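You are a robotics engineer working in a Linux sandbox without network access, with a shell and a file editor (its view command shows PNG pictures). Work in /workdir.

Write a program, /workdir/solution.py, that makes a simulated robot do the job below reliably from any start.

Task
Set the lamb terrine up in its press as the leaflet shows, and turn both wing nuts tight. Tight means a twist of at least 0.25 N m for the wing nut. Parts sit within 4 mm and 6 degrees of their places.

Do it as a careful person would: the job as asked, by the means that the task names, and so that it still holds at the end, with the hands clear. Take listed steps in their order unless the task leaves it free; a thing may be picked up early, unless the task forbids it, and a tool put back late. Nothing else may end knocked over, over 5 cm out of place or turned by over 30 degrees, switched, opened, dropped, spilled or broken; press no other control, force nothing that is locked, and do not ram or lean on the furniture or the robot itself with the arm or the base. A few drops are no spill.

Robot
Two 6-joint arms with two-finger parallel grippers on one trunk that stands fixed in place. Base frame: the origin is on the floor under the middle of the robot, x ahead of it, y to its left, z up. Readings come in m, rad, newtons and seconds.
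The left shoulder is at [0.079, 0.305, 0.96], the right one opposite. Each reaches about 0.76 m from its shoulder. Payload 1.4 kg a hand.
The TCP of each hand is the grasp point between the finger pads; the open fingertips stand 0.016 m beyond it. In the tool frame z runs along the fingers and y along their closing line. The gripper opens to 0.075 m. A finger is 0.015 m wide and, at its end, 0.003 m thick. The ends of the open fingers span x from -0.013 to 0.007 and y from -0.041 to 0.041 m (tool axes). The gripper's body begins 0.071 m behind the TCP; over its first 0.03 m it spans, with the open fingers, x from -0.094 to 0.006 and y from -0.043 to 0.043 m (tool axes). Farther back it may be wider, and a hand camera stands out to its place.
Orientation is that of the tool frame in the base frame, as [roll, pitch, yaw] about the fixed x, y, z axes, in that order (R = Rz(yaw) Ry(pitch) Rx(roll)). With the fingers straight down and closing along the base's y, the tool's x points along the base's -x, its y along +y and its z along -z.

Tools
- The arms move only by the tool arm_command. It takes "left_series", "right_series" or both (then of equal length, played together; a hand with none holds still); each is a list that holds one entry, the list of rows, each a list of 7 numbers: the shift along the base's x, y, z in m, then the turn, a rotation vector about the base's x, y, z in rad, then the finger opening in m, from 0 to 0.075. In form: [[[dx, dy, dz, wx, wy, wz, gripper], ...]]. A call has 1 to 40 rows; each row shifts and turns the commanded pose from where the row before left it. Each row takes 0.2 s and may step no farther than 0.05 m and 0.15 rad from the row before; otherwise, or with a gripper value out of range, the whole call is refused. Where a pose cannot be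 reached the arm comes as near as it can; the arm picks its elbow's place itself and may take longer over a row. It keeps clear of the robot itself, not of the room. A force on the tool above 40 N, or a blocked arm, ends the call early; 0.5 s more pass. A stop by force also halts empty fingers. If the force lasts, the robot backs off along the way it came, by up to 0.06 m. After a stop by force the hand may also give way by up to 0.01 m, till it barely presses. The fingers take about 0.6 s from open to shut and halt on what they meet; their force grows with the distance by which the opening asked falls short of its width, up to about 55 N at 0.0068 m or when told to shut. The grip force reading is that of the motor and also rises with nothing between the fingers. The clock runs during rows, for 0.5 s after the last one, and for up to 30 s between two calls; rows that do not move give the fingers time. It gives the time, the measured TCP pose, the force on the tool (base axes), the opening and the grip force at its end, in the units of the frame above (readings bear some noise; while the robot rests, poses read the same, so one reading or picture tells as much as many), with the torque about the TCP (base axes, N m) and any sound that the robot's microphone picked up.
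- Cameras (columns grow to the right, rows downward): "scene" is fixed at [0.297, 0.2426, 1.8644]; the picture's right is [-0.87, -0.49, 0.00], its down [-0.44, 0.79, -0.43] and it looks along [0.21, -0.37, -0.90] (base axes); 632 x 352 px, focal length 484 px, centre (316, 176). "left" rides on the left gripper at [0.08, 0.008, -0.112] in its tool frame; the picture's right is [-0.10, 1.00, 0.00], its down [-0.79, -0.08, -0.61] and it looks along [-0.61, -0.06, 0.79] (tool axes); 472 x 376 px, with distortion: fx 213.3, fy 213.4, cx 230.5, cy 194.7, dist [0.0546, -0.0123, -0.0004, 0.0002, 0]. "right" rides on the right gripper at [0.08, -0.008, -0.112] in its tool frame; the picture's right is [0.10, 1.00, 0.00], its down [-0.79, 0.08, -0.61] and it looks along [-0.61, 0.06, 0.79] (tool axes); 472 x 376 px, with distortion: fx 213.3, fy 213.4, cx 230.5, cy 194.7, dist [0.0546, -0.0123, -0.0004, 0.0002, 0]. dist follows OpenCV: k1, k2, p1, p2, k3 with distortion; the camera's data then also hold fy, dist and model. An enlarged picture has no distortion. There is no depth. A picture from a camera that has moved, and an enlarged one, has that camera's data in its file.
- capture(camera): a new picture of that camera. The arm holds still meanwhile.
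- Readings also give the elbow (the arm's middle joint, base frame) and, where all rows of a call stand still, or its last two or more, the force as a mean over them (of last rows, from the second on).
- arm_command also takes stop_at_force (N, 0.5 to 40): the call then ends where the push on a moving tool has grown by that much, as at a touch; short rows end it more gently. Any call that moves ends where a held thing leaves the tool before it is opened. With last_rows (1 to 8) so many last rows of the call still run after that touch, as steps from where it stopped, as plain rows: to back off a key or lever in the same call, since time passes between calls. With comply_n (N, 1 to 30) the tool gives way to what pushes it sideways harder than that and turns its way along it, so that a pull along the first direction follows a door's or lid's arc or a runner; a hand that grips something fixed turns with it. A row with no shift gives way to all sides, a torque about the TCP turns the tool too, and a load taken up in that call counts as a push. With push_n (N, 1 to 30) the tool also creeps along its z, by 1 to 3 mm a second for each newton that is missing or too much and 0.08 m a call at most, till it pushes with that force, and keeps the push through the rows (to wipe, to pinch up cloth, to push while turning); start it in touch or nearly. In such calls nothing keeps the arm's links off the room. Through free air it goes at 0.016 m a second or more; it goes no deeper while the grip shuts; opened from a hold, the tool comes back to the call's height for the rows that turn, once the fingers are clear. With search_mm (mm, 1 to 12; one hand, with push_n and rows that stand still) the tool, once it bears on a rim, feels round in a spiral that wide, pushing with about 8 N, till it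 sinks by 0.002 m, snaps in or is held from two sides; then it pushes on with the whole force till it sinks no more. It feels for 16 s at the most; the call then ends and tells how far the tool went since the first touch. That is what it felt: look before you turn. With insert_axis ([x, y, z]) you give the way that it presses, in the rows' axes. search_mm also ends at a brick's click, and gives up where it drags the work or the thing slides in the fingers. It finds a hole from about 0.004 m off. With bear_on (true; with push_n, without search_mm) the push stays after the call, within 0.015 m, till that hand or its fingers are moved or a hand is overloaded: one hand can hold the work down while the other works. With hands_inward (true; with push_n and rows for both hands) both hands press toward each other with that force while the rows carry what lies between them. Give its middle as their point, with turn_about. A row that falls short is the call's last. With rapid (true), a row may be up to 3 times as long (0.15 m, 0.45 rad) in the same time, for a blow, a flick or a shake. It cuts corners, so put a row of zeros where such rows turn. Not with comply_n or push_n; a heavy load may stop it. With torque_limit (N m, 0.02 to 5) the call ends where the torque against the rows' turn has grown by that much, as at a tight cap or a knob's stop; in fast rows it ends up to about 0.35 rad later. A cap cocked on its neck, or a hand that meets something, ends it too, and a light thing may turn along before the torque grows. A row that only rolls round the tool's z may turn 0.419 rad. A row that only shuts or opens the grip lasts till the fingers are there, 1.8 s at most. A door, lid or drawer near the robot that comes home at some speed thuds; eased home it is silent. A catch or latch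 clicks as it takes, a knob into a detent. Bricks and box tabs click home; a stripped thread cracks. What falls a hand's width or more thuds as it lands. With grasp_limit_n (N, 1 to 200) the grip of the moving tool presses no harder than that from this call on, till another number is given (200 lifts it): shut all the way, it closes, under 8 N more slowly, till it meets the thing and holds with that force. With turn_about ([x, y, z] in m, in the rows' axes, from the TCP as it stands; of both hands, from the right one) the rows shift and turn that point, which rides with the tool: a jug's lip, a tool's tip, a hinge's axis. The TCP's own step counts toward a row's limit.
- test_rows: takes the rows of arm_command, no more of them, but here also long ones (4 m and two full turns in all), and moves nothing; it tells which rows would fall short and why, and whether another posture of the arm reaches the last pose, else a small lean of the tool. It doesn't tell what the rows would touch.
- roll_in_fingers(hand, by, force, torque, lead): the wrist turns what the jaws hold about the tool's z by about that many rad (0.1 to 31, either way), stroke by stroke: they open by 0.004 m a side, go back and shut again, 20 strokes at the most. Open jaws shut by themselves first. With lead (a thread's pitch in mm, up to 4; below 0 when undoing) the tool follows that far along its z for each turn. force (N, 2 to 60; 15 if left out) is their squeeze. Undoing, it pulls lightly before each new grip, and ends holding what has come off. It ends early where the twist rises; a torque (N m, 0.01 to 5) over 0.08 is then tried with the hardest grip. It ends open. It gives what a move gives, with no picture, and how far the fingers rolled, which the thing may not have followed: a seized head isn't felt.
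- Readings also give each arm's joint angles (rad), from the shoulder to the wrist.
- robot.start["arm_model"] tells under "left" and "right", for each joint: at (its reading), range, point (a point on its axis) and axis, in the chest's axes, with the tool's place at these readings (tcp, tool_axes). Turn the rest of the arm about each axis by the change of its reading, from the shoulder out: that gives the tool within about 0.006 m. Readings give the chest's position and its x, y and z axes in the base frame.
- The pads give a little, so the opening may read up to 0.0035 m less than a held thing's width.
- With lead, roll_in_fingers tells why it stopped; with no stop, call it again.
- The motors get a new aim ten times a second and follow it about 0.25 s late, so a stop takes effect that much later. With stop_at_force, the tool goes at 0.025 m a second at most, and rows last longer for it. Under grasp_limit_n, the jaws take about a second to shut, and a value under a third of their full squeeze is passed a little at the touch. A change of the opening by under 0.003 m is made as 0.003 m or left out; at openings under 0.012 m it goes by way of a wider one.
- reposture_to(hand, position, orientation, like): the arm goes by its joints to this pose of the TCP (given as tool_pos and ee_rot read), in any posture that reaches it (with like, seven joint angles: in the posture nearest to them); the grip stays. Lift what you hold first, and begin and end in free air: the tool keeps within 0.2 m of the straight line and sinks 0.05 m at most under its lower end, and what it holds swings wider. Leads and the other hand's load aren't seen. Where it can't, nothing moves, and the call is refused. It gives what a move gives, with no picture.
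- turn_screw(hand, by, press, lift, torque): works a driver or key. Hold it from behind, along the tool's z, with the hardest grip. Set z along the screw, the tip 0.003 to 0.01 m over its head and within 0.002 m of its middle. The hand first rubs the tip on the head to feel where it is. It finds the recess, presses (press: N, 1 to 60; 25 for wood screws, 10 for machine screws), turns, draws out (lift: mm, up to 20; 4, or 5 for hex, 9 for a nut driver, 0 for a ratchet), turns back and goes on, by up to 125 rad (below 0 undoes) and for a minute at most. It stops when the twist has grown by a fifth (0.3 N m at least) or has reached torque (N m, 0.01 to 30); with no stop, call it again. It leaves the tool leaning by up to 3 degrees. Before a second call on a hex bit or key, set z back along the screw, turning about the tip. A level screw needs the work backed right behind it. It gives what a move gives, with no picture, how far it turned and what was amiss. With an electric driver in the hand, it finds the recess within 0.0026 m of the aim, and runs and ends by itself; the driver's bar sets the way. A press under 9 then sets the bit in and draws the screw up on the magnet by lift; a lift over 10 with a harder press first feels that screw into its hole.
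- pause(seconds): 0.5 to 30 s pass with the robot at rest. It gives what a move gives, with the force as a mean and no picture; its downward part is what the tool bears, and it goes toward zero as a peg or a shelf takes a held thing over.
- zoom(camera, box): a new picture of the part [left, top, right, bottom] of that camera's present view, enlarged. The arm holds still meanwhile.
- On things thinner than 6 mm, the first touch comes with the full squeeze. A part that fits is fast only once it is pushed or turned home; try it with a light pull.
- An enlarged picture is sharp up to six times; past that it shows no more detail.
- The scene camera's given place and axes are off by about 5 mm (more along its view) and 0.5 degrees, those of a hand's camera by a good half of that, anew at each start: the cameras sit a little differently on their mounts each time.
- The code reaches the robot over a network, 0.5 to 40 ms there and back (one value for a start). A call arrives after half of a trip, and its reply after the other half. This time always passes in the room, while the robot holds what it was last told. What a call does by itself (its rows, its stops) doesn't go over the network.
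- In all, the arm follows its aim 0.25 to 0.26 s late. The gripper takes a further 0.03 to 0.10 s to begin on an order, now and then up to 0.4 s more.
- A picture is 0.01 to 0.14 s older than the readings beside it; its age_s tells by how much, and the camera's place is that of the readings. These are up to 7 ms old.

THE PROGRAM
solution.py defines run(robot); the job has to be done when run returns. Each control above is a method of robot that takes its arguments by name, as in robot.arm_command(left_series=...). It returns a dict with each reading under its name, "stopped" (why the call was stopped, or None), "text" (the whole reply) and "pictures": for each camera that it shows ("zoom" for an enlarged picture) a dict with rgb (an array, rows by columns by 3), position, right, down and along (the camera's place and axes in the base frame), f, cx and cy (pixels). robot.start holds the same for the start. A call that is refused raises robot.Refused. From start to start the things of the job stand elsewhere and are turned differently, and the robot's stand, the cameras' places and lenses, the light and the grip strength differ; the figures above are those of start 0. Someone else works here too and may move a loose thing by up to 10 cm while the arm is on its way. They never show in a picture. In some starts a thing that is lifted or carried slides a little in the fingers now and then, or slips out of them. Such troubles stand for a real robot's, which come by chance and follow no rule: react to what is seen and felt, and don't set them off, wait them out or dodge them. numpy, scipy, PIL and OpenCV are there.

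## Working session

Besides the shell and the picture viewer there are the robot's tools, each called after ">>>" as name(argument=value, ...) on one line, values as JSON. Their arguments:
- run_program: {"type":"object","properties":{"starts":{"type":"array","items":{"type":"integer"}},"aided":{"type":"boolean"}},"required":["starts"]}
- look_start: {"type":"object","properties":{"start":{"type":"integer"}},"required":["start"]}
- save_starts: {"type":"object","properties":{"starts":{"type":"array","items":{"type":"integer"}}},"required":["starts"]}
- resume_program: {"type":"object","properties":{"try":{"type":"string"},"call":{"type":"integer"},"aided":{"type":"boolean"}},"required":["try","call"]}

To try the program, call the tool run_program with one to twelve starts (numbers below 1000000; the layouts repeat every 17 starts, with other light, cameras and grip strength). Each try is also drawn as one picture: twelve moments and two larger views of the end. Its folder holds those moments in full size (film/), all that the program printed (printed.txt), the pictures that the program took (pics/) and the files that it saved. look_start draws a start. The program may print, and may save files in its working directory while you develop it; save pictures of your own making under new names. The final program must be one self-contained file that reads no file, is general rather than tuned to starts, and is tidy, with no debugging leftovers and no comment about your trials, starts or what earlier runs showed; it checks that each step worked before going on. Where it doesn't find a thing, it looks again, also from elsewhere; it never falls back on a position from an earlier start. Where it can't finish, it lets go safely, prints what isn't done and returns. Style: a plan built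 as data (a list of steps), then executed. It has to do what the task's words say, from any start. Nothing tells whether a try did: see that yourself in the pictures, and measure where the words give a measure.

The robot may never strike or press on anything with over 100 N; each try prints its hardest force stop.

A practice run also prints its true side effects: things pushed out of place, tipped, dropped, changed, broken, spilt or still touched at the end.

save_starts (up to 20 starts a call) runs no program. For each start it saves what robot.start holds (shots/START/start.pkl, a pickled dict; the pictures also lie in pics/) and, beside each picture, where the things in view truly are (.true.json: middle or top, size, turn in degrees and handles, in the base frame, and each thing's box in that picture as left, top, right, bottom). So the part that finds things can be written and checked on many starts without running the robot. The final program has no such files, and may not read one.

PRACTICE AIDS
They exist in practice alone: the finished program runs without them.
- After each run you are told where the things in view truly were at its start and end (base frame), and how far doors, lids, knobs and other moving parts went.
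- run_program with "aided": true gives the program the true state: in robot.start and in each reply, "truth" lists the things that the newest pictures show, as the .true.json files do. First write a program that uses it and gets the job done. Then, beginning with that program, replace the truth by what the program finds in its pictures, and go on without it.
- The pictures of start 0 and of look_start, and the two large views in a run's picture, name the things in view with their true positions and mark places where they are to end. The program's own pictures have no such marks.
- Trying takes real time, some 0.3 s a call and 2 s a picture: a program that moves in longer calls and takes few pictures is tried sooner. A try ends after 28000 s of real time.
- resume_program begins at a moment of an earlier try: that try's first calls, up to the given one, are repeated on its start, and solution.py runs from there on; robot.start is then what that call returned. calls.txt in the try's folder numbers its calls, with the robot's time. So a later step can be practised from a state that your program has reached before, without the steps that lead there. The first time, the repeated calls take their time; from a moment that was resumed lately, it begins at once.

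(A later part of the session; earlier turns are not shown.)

View /tmp/v.png

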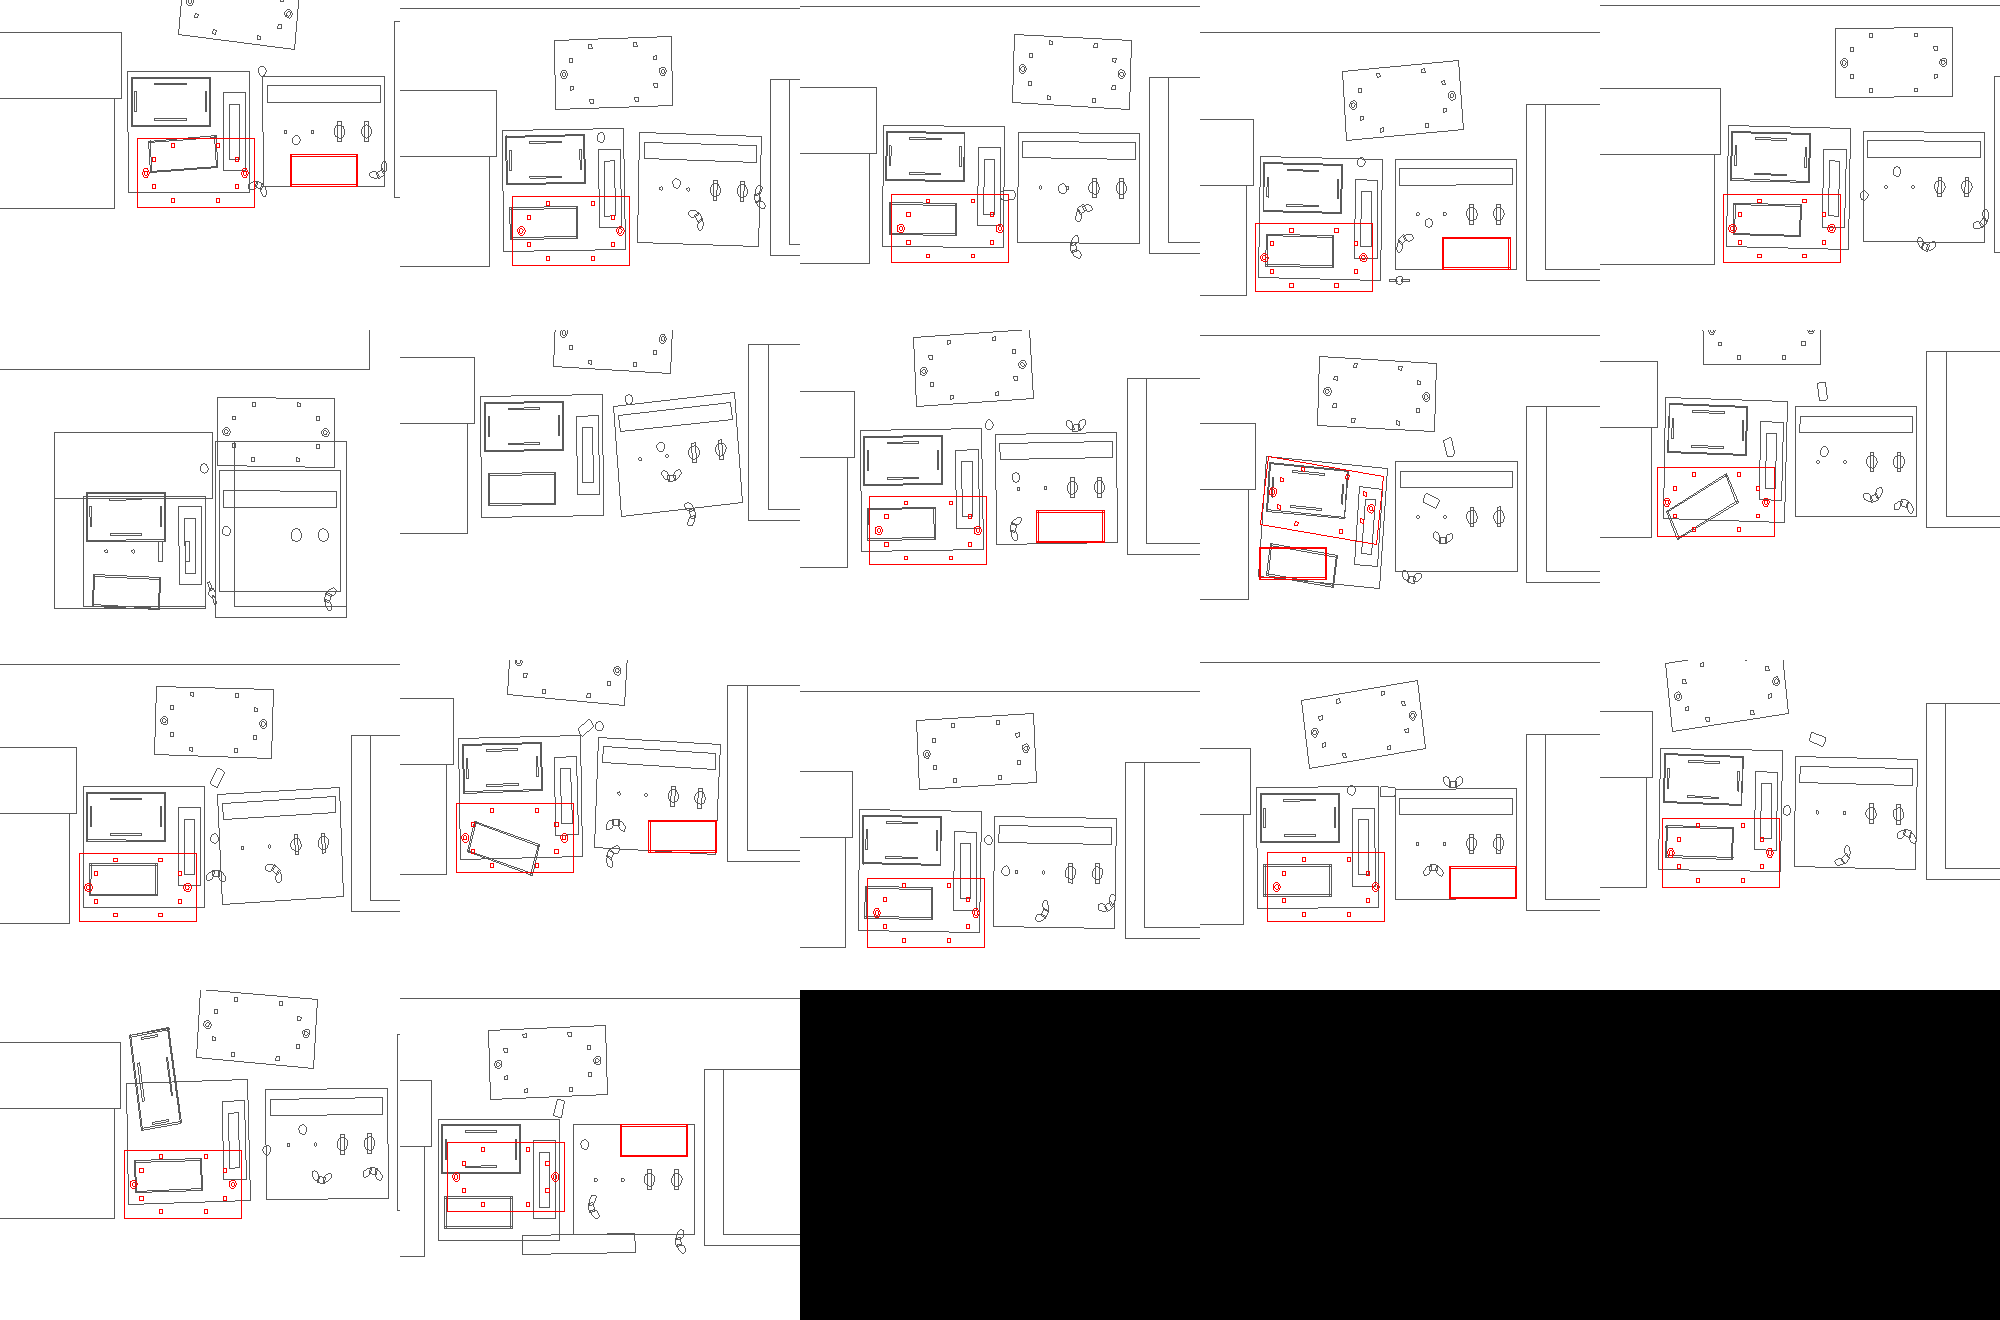

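```bash
cd /workdir; wc -l dev/*.py
```

```text
   109 dev/a_geom.py
   160 dev/b_shape.py
     5 dev/build.py
   233 dev/c_parts.py
    51 dev/cal1.py
    38 dev/cal2.py
    14 dev/cal3.py
    31 dev/cal4.py
    14 dev/cal5.py
   242 dev/d_view.py
    42 dev/dbg.py
    38 dev/dims.py
    21 dev/e1.py
    31 dev/e2.py
    29 dev/e3.py
    28 dev/e4.py
    33 dev/e5.py
    27 dev/e6.py
   184 dev/e_arm.py
   182 dev/f_belief.py
   103 dev/g_find.py
   261 dev/h_bench.py
   239 dev/i_plan.py
    30 dev/kin.py
    14 dev/lib.py
    20 dev/m1.py
    26 dev/m2.py
    11 dev/m3.py
    24 dev/m4.py
    13 dev/mont.py
    23 dev/ov0.py
     6 dev/r1.py
    18 dev/t1.py
    11 dev/t2.py
    11 dev/t3.py
    35 dev/t4.py
    21 dev/x0.py
    31 dev/x1.py
  2409 total
```

```bash
cd /workdir/dev; cat a_geom.py b_shape.py c_parts.py
```

```text
"""Sets a terrine up in its press and tightens the two wing nuts."""
import functools
import itertools

import cv2
import numpy as np
from scipy.linalg import block_diag
from scipy.spatial import ConvexHull
from scipy.spatial.transform import Rotation

# ---------------------------------------------------------------- poses

X_AXIS, Y_AXIS, UP = np.eye(3)
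ORIGIN = np.zeros(3)
MM = 0.001
DEG = np.pi / 180


def unit(v):
    v = np.asarray(v, float)
    return v / (np.linalg.norm(v, axis=-1, keepdims=True) + 1e-12)


def skew(v):
    return np.array([[0.0, -v[2], v[1]], [v[2], 0.0, -v[0]], [-v[1], v[0], 0.0]])


def turn(vector):
    """The rotation matrix of a rotation vector."""
    return cv2.Rodrigues(np.asarray(vector, float))[0]


def turn_vector(matrix):
    return Rotation.from_matrix(matrix).as_rotvec()


def pose(position=(0, 0, 0), rotation=None):
    """A pose, or an array of poses, as 4 by 4 matrices."""
    rotation = np.eye(3) if rotation is None else rotation
    out = np.zeros(np.broadcast_shapes(np.shape(position)[:-1], np.shape(rotation)[:-2]) + (4, 4))
    out[..., :3, :3], out[..., :3, 3], out[..., 3, 3] = rotation, position, 1
    return out


def flat_pose(x, y, z, yaw):
    return pose((x, y, z), turn(UP * yaw))


def inverse(a):
    back = np.swapaxes(a[..., :3, :3], -1, -2)
    return pose(-(back @ a[..., :3, 3:])[..., 0], back)


def apply(a, points):
    """Points of a pose's own frame in the outer frame; for an array of poses, all points for each pose."""
    offset = a[:3, 3] if a.ndim == 2 else a[..., None, :3, 3]
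    return np.asarray(points) @ np.swapaxes(a[..., :3, :3], -1, -2) + offset


def nudged(a, step, about=None):
    """Pose a, turned by step[3:] about its origin or the given point, and shifted by step[:3]."""
    rotation, about = turn(step[3:]), a[:3, 3] if about is None else about
    return pose(about + rotation @ (a[:3, 3] - about) + step[:3], rotation @ a[:3, :3])


def turned(vector, about=ORIGIN):
    return nudged(np.eye(4), np.r_[ORIGIN, vector], np.asarray(about, float))


def shifted(a, offset):
    return pose(a[..., :3, 3] + offset, a[..., :3, :3])


def difference(a, b):
    """The step that nudges pose b onto pose a."""
    return np.r_[a[:3, 3] - b[:3, 3], turn_vector(a[:3, :3] @ b[:3, :3].T)]


def yaw_of(a):
    return np.arctan2(a[1, 0], a[0, 0])


def tilt_of(a):
    return np.arccos(np.clip(a[2, 2], -1, 1))


def wrap(angle, period=2 * np.pi):
    return (angle + period / 2) % period - period / 2


def twist_about(point, axes=np.eye(3)):
    """Maps a step (shift, turn about the point), given in these axes, to a twist about the origin."""
    out = np.zeros((6, 6))
    out[:3, :3] = out[3:, 3:] = axes
    out[:3, 3:] = skew(point) @ axes
    return out


def align(a, b):
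    """The smallest rotation that takes direction a to direction b."""
    axis = np.cross(a, b)
    return turn(unit(axis) * np.arctan2(np.linalg.norm(axis), np.dot(a, b)))


def spread_of(shift, angle):
    """Six standard deviations from those of a shift (mm) and of a turn (degrees), each one or three numbers."""
    return np.r_[np.broadcast_to(shift, 3) * MM, np.broadcast_to(angle, 3) * DEG]



# ---------------------------------------------------------------- shapes

CREASE, OUTLINE, INNER, LIMB = range(4)


class Shape:
    """A rigid thing in its own frame: sampled edges for the cameras, convex solids for cover and clearance."""

    def __init__(self, spacing):
        self.spacing = spacing
        self.rows, self.solids = [], []

    def sample(self, point, tangent, face_a, face_b, radius, kind, weight):
        self.rows.append(np.r_[point, unit(tangent), unit(face_a), unit(face_b), radius, kind, weight])

    def line(self, a, b, face_a, face_b, radius=0.0, kind=CREASE, weight=1.0, spacing=None):
        """A straight edge between two faces; a and b lie on the axis of its rounding."""
        a, b = np.asarray(a, float), np.asarray(b, float)
        count = max(1, round(np.linalg.norm(b - a) / (spacing or self.spacing) + 0.013))
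        for share in (np.arange(count) + 0.5) / count:
            self.sample(a + share * (b - a), b - a, face_a, face_b, radius, kind, weight)

    def ring(self, centre, radius, facing, side=1, fillet=0.0, kind=CREASE, weight=1.0, count=24):
        """A circular edge between a face that looks up or down and a wall that looks out or in."""
        for angle in np.arange(count) * 2 * np.pi / count:
            out = np.array([np.cos(angle), np.sin(angle), 0.0])
            point = centre + out * (radius - side * fillet) - UP * facing * fillet
            wall = out * side if side else UP * facing
            self.sample(point, np.cross(UP, out), UP * facing, wall, fillet, kind, weight)

    def frame(self, centre, length, width, corner, facing, side=1, fillet=0.0, kind=CREASE, weight=1.0):
        """The same for a rectangle with rounded corners."""
        half = np.array([length / 2, width / 2, 0.0])
        centre = np.asarray(centre, float) - UP * facing * fillet
        for out in (X_AXIS, Y_AXIS, -X_AXIS, -Y_AXIS):
            along = np.cross(UP, out)
            middle = centre + out * (abs(out @ half) - side * fillet)
            reach = along * (abs(along @ half) - corner)
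            wall = out * side if side else UP * facing
            self.line(middle - reach, middle + reach, UP * facing, wall, fillet, kind, weight)

    def rod(self, centre, radius, low, high, weight=1.0, spacing=None):
        """The two sides of an upright cylinder."""
        for sign in (1, -1):
            self.line(centre + UP * low, centre + UP * high, UP, UP, sign * radius, LIMB, weight, spacing)

    def box(self, centre, length, width, low, high, corner=0.0, fillet=0.0, foot=1.0, solid=True):
        centre = np.asarray(centre, float)
        self.frame(centre + UP * high, length, width, corner, 1, 1, fillet)
        if foot:
            self.frame(centre + UP * low, length, width, corner, -1, 1, fillet, weight=foot)
        for sx in (1, -1):
            for sy in (1, -1):
                axis = centre + [sx * (length / 2 - corner), sy * (width / 2 - corner), 0]
                self.line(axis + UP * (low + fillet), axis + UP * (high - fillet), X_AXIS * sx, Y_AXIS * sy,
                          corner, OUTLINE)
        if solid:
            self.block(centre, length, width, low, high)

    def block(self, centre, length, width, low, high):
        self.solid([np.add(centre, [x * length / 2, y * width / 2, z])
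                    for x in (1, -1) for y in (1, -1) for z in (low, high)])

    def drum(self, centre, radius, low, high):
        self.solid([np.add(centre, [radius * np.cos(a), radius * np.sin(a), z])
                    for a in np.arange(10) * np.pi / 5 for z in (low, high)])

    def walls(self, length, width, thickness, low, high):
        for sign in (1, -1):
            self.block([0, sign * (width - thickness) / 2, 0], length, thickness, low, high)
            self.block([sign * (length - thickness) / 2, 0, 0], thickness, width, low, high)

    def solid(self, corners):
        corners = np.array(corners, float)
        self.solids.append((corners, np.unique(ConvexHull(corners).equations.round(7), axis=0)))

    def finish(self, grain=0.008):
        rows = np.array(self.rows).reshape(-1, 15)
        self.point, self.tangent, self.face_a, self.face_b = (rows[:, k:k + 3] for k in (0, 3, 6, 9))
        self.radius, self.kind, self.weight = rows[:, 12:].T
        self.corners = np.vstack([corners for corners, _ in self.solids])
        self.low, self.high = self.corners.min(0), self.corners.max(0)
        self.middle = (self.low + self.high) / 2
        self.size = np.linalg.norm(self.high - self.low)
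        skin = [self.corners]
        for corners, _ in self.solids:
            faces = ConvexHull(corners).simplices
            for a, b in corners[np.unique(np.sort(np.r_[faces[:, :2], faces[:, 1:], faces[:, ::2]]), axis=0)]:
                skin.append(np.linspace(a, b, int(np.linalg.norm(b - a) / grain) + 2))
        skin = np.vstack(skin)
        first = np.unique(np.floor(skin / grain), axis=0, return_index=True)[1]
        self.skin = skin[np.union1d(first, np.arange(len(self.corners)))]
        self.hull = self.corners[ConvexHull(self.corners).vertices]
        return self

    def edges(self, eye):
        """Indices and places of the edge samples that face an eye, and which of them are outlines."""
        ray = eye - self.point
        across = unit(np.cross(self.tangent, ray))
        bisector = unit(self.face_a + self.face_b)
        outward = across * np.sign(np.sum(across * bisector, 1) + 1e-9)[:, None]
        a, b = (np.sum(face * ray, 1) > 0 for face in (self.face_a, self.face_b))
        outline = (a != b) | (self.kind == LIMB)
        offset = np.where((self.kind == LIMB)[:, None], across, np.where(outline[:, None], outward, bisector))
        shown = np.select([self.kind == CREASE, self.kind == OUTLINE, self.kind == INNER], [a | b, a != b, a & b], True)
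        shown &= np.abs(np.sum(unit(ray) * self.tangent, 1)) < 0.97
        index = np.flatnonzero(shown)
        return index, (self.point + offset * self.radius[:, None])[index], outline[index]

    def covers(self, points, eye, grow):
        """Which of the points this shape hides from the eye."""
        hidden = np.zeros(len(points), bool)
        ray = eye - points
        for _, planes in self.solids:
            start = points @ planes[:, :3].T + planes[:, 3] - np.reshape(grow, (-1, 1))
            slope = ray @ planes[:, :3].T
            crossing = -start / np.where(np.abs(slope) < 1e-12, 1e-12, slope)
            enter = np.where(slope < 0, crossing, 0).max(1)
            leave = np.where(slope >= 0, crossing, 1).min(1)
            hidden |= np.maximum(enter, 0) < np.minimum(leave, 1)
        return hidden

    def distance(self, points, within):
        """A lower bound of each point's distance from the shape, up to a limit; below zero inside it."""
        out = np.full(points.shape[:-1], within)
        near = ((points > self.low - within) & (points < self.high + within)).all(-1)
        if near.any():
            points = points[near]
            out[near] = np.min([(points @ planes[:, :3].T + planes[:, 3]).max(-1) for _, planes in self.solids], axis=0)
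        return np.minimum(out, within)

    def top(self, place, points):
        """The height of the placed shape's top over each of the points; zero beside it."""
        out = np.zeros(len(points))
        for corners, planes in self.solids:
            corners = apply(place, corners)
            near = np.flatnonzero(((points[:, :2] > corners.min(0)[:2]) & (points[:, :2] < corners.max(0)[:2])).all(1))
            normals = planes[:, :3] @ place[:3, :3].T
            slope = np.where(np.abs(normals[:, 2]) < 1e-9, 1e-9, normals[:, 2])
            crossing = -((points[near] * [1, 1, 0] - place[:3, 3]) @ normals.T + planes[:, 3]) / slope
            upper, lower = crossing[:, slope > 0].min(1), crossing[:, slope < 0].max(1)
            out[near] = np.maximum(out[near], np.where(upper > lower, upper, 0))
        return out


def clearance(shape, places, others, within=0.02):
    """For each place of a shape, its distance from the nearest of the other placed shapes, up to a limit."""
    out = np.full(len(places), within)
    for other, other_place in others:
        relative = inverse(other_place) @ places
        hull = apply(relative, shape.hull)
        near = np.flatnonzero(((hull.max(1) > other.low - within) & (hull.min(1) < other.high + within)).all(1))
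        if len(near):
            gap = other.distance(apply(relative[near], shape.skin), within).min(1)
            gap = np.minimum(gap, shape.distance(apply(inverse(relative[near]), other.skin), within).min(1))
            out[near] = np.minimum(out[near], gap)
    return out


# ---------------------------------------------------------------- the things

TABLE = 0.73
BOARD = 0.01
POST, POST_TOP = 0.11, 0.172
FINGERTIP = 0.016
WIDE_OPEN = 0.075

# Colours in (log red/green, log blue/green): the middle, the width, and how far a window's glare may shift them.
GLARE = np.float32([-0.55, 0.83])
GREEN = (-0.22, -0.02), (0.14, 0.18), 0.26
BLUE = (-0.42, 0.55), (0.4, 0.35), 0.01
BRASS = (0.22, -0.75), (0.17, 0.22), 0.42
PINE = (0.22, -0.28), (0.1, 0.14), 0.2
WALNUT = (0.3, -0.24), (0.11, 0.15), 0.33
MEAT = (0.36, -0.17), (0.12, 0.13), 0.18
STEEL = (-0.03, 0.05), (0.18, 0.18), 0.22


def add_fittings(shape):
    """The pegs and rails on the parts board."""
    for y in (0.025, 0.085):
        shape.drum(Y_AXIS * y, 0.003, BOARD, BOARD + 0.016)
        shape.block(Y_AXIS * (y - 0.12), 0.036, 0.008, BOARD, BOARD + 0.008)
    return shape


def board_shape(depth, fitted):
    shape = Shape(0.006)
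    shape.box(ORIGIN, depth, 0.27, 0, BOARD, 0.002, 0.001, foot=0.5)
    return (add_fittings(shape) if fitted else shape).finish(0.012)


def blocks_shape(*spans):
    """Plain blocks, each given by its lowest and highest corner."""
    shape = Shape(1)
    for low, high in spans:
        shape.solid(list(itertools.product(*zip(low, high))))
    return shape.finish(0.03)


def base_shape():
    shape = Shape(0.005)
    shape.box(ORIGIN, 0.26, 0.125, 0, 0.022, 0.004, 0.002, foot=0.5)
    for sign in (1, -1):
        foot = X_AXIS * sign * POST
        shape.rod(foot, 0.004, 0.032, POST_TOP - 0.031)
        shape.rod(foot, 0.0038, POST_TOP - 0.029, POST_TOP - 0.001, spacing=0.002)
        shape.ring(foot + UP * POST_TOP, 0.0039, 1, fillet=0.0012, kind=OUTLINE, count=16)
        shape.drum(foot, 0.004, 0.022, POST_TOP)
        shape.drum(foot, 0.008, 0.022, 0.028)
        for x, y in ((0.05, 0.05), (0.05, -0.05), (0.093, 0.025), (0.093, -0.025)):
            stud = np.array([sign * x, y, 0.0])
            shape.ring(stud + UP * 0.028, 0.004, 1, fillet=0.002, kind=OUTLINE, weight=0.6, count=8)
            shape.block(stud, 0.007, 0.007, 0.022, 0.028)
    return shape.finish()


def pan_shape():
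    shape = Shape(0.004)
    shape.frame(UP * 0.016, 0.175, 0.089, 0.008, 1, 1, 0.0005)
    shape.frame(UP * 0.016, 0.171, 0.085, 0.007, 1, -1, 0.0005)
    shape.frame(ORIGIN, 0.175, 0.089, 0.008, -1, 1, 0.002, weight=0.5)
    shape.walls(0.175, 0.089, 0.002, 0, 0.016)
    shape.block(ORIGIN, 0.175, 0.089, 0, 0.002)
    for sign in (1, -1):
        shape.box(Y_AXIS * sign * 0.032, 0.07, 0.003, 0.002, 0.005, 0, 0.0005, foot=0)
        shape.box(X_AXIS * sign * 0.078, 0.003, 0.036, 0.002, 0.005, 0, 0.0005, foot=0)
    return shape.finish()


def mould_shape():
    shape = Shape(0.004)
    shape.box(ORIGIN, 0.15, 0.058, 0, 0.06, 0.005, 0.001, foot=0.5, solid=False)
    shape.frame(UP * 0.06, 0.144, 0.052, 0.004, 1, -1, 0.0005)
    shape.frame(UP * 0.046, 0.144, 0.052, 0.004, 1, -1, 0, INNER, 0.7)
    shape.walls(0.15, 0.058, 0.003, 0, 0.06)
    shape.block(ORIGIN, 0.15, 0.058, 0, 0.046)
    return shape.finish()


def plate_shape():
    shape = Shape(0.004)
    shape.box(ORIGIN, 0.142, 0.05, 0, 0.008, 0.002, 0.001, foot=0.7)
    shape.box(ORIGIN, 0.1, 0.023, 0.008, 0.036, 0.002, 0.001, foot=0)
    shape.frame(UP * 0.008, 0.1, 0.023, 0.002, 1, 1, 0, INNER, 0.7)
    return shape.finish()


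def beam_shape():
    shape = Shape(0.004)
    shape.box(ORIGIN, 0.25, 0.03, 0, 0.016)
    for sign in (1, -1):
        shape.ring(np.array([sign * POST, 0, 0.016]), 0.0045, 1, 0, count=20)
        shape.ring(np.array([sign * POST, 0, 0]), 0.0045, -1, 0, count=20)
    return shape.finish()


def add_tube(shape, radius, bore, height, fillet):
    for z, facing in ((height, 1), (0.0, -1)):
        shape.ring(UP * z, radius, facing, 1, fillet, count=32)
        shape.ring(UP * z, bore, facing, 0, count=20)
    shape.rod(ORIGIN, radius, fillet, height - fillet)
    shape.drum(ORIGIN, radius, 0, height)


def tube_shape(*sizes):
    shape = Shape(0.0015)
    add_tube(shape, *sizes)
    return shape.finish(0.004)


def nut_shape():
    shape = Shape(0.0018)
    add_tube(shape, 0.008, 0.0042, 0.0105, 0.0004)
    wing = np.array([(5.3, 2.0), (8.3, 2.5), (14, 3.9), (20.6, 10.4), (21.5, 13), (20.7, 17.4), (19.3, 19.1),
                     (17.2, 19.8), (10.3, 17.6), (5.3, 10.6)]) * MM
    for sign in (1, -1):
        rim = np.c_[sign * wing[:, 0], np.zeros(len(wing)), wing[:, 1]]
        for side in (Y_AXIS, -Y_AXIS):
            for a, b in zip(rim[1:], rim[2:]):
                shape.line(a + side * 0.0018, b + side * 0.0018, side, np.cross(Y_AXIS, b - a) * sign)
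        for k in (4, 6):
            faces = (np.cross(Y_AXIS, rim[j + 1] - rim[j]) * sign for j in (k - 1, k))
            shape.line(rim[k] - Y_AXIS * 0.0018, rim[k] + Y_AXIS * 0.0018, *faces, kind=OUTLINE)
        shape.solid(np.r_[rim + Y_AXIS * 0.0018, rim - Y_AXIS * 0.0018])
    return shape.finish(0.004)


def add_fingers(shape, half):
    # Along the finger: its z, the x of its trailing edge and its thickness.
    sections = np.array([(16, -6.1, 2.9), (-11.4, -30.9, 7.6), (-48, -69, 22.5), (-72, -94, 22.5)]) * MM
    outline = np.array([(5.3, 15.4, -30.5), (5.15, 7.63, -11.4), (4.95, 2.86, 16), (4.95, 0.1, 16), (-6.1, 0.05, 16),
                        (-25.1, 0.15, -5)]) * MM + Y_AXIS * half
    for sign in (1, -1):
        for pair in (sections[:2], sections[1:]):
            shape.solid([(x, sign * (half + y), z) for z, back, thick in pair for x in (back, 0.0051) for y in (0, thick)])
        for a, b, spacing in zip(outline, outline[1:], (1.5, 1, 0.25, 1, 1.5)):
            shape.line(a * [1, sign, 1], b * [1, sign, 1], X_AXIS, X_AXIS, spacing=spacing * MM)


@functools.lru_cache(maxsize=None)
def gripper_shape(gap_mm=None, outer=True):
    """The hand in its tool frame: with fingers if a gap is given, and if outer with its camera, wrist and a margin."""
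    shape, margin = Shape(0.001), 0.003 * outer
    if gap_mm is not None:
        add_fingers(shape, gap_mm * MM / 2)
    shape.block(X_AXIS * -0.044, 0.1 + 2 * margin, 0.086 + 2 * margin, -0.101, -0.071 + margin)
    shape.drum(X_AXIS * -0.044, 0.034 + margin, -0.17, -0.101)
    if outer:
        shape.block(X_AXIS * -0.044, 0.1, 0.09, -0.26, -0.17)
        shape.block(X_AXIS * 0.04, 0.07, 0.03, -0.14, -0.118)
        shape.solid([(x * MM, y, z * MM) for x, z in ((95, -98), (64, -122), (111, -119), (80, -143))
                     for y in (0.026, -0.026)])
    return shape.finish(0.012)


class Grasp:
    """A way to hold a thing: the tool's pose in the thing's frame, with the point that the pads meet at."""

    def __init__(self, tool, point, width, opening, cost):
        self.tool, self.point, self.width, self.opening, self.cost = tool, np.array(point, float), width, opening, cost
        self.pinch = apply(inverse(tool), self.point)


def pinches(points, width, opening, leans, depths, closing=Y_AXIS, cost=0.0, lean_cost=0.3):
    """Grasps from above at these points, leaning about the closing line, with the tips so deep past the point."""
    grasps = []
    for point, lean, depth, sign in itertools.product(points, leans, depths, (1, -1)):
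        along = turn(closing * lean * DEG) @ -UP
        rotation = np.c_[np.cross(sign * closing, along), sign * closing, along]
        tool = pose(np.array(point) + along * (depth - FINGERTIP), rotation) @ pose(X_AXIS * (0.0005 + 0.2 * depth))
        price = cost + lean_cost * (lean / 45) ** 2 + 8 * abs(point[0]) + 250 * (max(depths) - depth)
        grasps.append(Grasp(tool, point, width, opening, price))
    return grasps


class Kind:
    """What all things of one sort share: shape, colour, symmetry, the ways they lie and the ways to hold them."""

    def __init__(self, shape, colour, paint, spins=2, flips=False, rolls=(0,), grasps=(), mass=0.02, skews=(), rocks=()):
        self.shape, self.colour, self.grasps, self.mass = shape, colour, list(grasps), mass
        # By how many degrees the closing line may be askew, and by how many a thing that is set down rights itself.
        self.skews, self.rocks = skews, rocks
        self.paint = np.array(list(itertools.product(*paint))) * MM
        self.round, self.small = spins > 2, shape.size < 0.06
        self.rests = [turned(X_AXIS * roll * DEG) for roll in rolls]
        overturns = [np.eye(4), turned(X_AXIS * np.pi, shape.middle)][:1 + flips]
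        self.symmetries = np.array([over @ turned(UP * 2 * np.pi * k / spins) for over in overturns for k in range(spins)])

    def support(self, contour, place):
        """How well a view bears out a thing of this kind at a place in the camera's frame (0 to 1)."""
        if not self.small:
            return contour.support()
        paint = contour.view.project(apply(place, self.paint))
        return contour.support() * min(1.0, 0.3 + 1.2 * contour.view.likeness(paint, self.colour).mean())


def make_kinds():
    def row(half, count):
        return np.linspace(-half, half, count)

    def along(offsets, z):
        return [(x * MM, 0, z * MM) for x in offsets]

    leans = range(-40, 41, 10)
    base = base_shape()
    posts = [grasp for heading in range(-60, 61, 10) for grasp in pinches(
        [(POST, 0, 0.125), (POST, 0, 0.105)], 0.008, 0.045, range(-85, 86, 5), [0.016], turn(UP * heading * DEG)[0],
        lean_cost=0)]
    room = clearance(gripper_shape(45), np.array([grasp.tool for grasp in posts]), [(base, np.eye(4))])
    posts = list(itertools.compress(posts, room > 0.012))
    tips = pinches(along([0], 14), 0.043, 0.057, range(-90, 91, 10), [0.004, 0.0025], X_AXIS, lean_cost=0.05)
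    return {
        "mould board": Kind(board_shape(0.22, False), PINE, (row(104, 6), row(129, 6), [10])),
        "parts board": Kind(board_shape(0.2, True), PINE, (row(94, 6), row(129, 6), [10]), spins=1),
        "base": Kind(base, GREEN, (row(120, 6), row(55, 4), [22]), mass=1.6, grasps=posts),
        "pan": Kind(pan_shape(), STEEL, (row(70, 5), row(24, 3), [2]), mass=0.2, skews=(5, 10, 15), grasps=pinches(
            [(x, 0.0435, 0.011) for x in (0, 0.012, -0.012)], 0.002, 0.013, leans, [0.005])),
        "mould": Kind(mould_shape(), MEAT, (row(60, 6), row(14, 3), [46]), mass=0.6, skews=(5, 10), grasps=pinches(
            along([0, 6, 12, 24], 50), 0.058, WIDE_OPEN, leans, [0.012])),
        "plate": Kind(plate_shape(), WALNUT, (row(44, 6), row(7, 3), [36]), mass=0.1, skews=(6, 12), grasps=pinches(
            along([0, 6, 15, 30], 29), 0.023, 0.038, leans, [0.01])),
        "beam": Kind(beam_shape(), WALNUT, (row(95, 8), row(10, 3), [16]), flips=True, rolls=(0, 30), mass=0.1,
                     skews=(5, 10, 15), grasps=pinches(along([0, 30, 55], 9), 0.03, 0.045, leans, [0.006, 0.004])),
        "spring": Kind(tube_shape(0.0088, 0.0055, 0.03, 0.0005), BLUE, (row(5, 2), row(5, 2), [5, 15, 25]), 24, True,
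                       (0, 90, 65), pinches(along([0], 20), 0.018, 0.03, range(0, 91, 10), [0.006, 0.004]), rocks=(5, 10)),
        "washer": Kind(tube_shape(0.012, 0.0043, 0.003, 0.0002), STEEL, (row(6, 2), row(6, 2), [3]), 24, True,
                       grasps=pinches(along([0], 1.5), 0.024, 0.036, range(0, 51, 10), [0.004, 0.0008, -0.0003])),
        "nut": Kind(nut_shape(), BRASS, ([-16, -13, -10, 10, 13, 16], [0], [9, 13]), rolls=(0, 90), grasps=tips,
                    skews=(5,), rocks=(8, 16)),
    }
```

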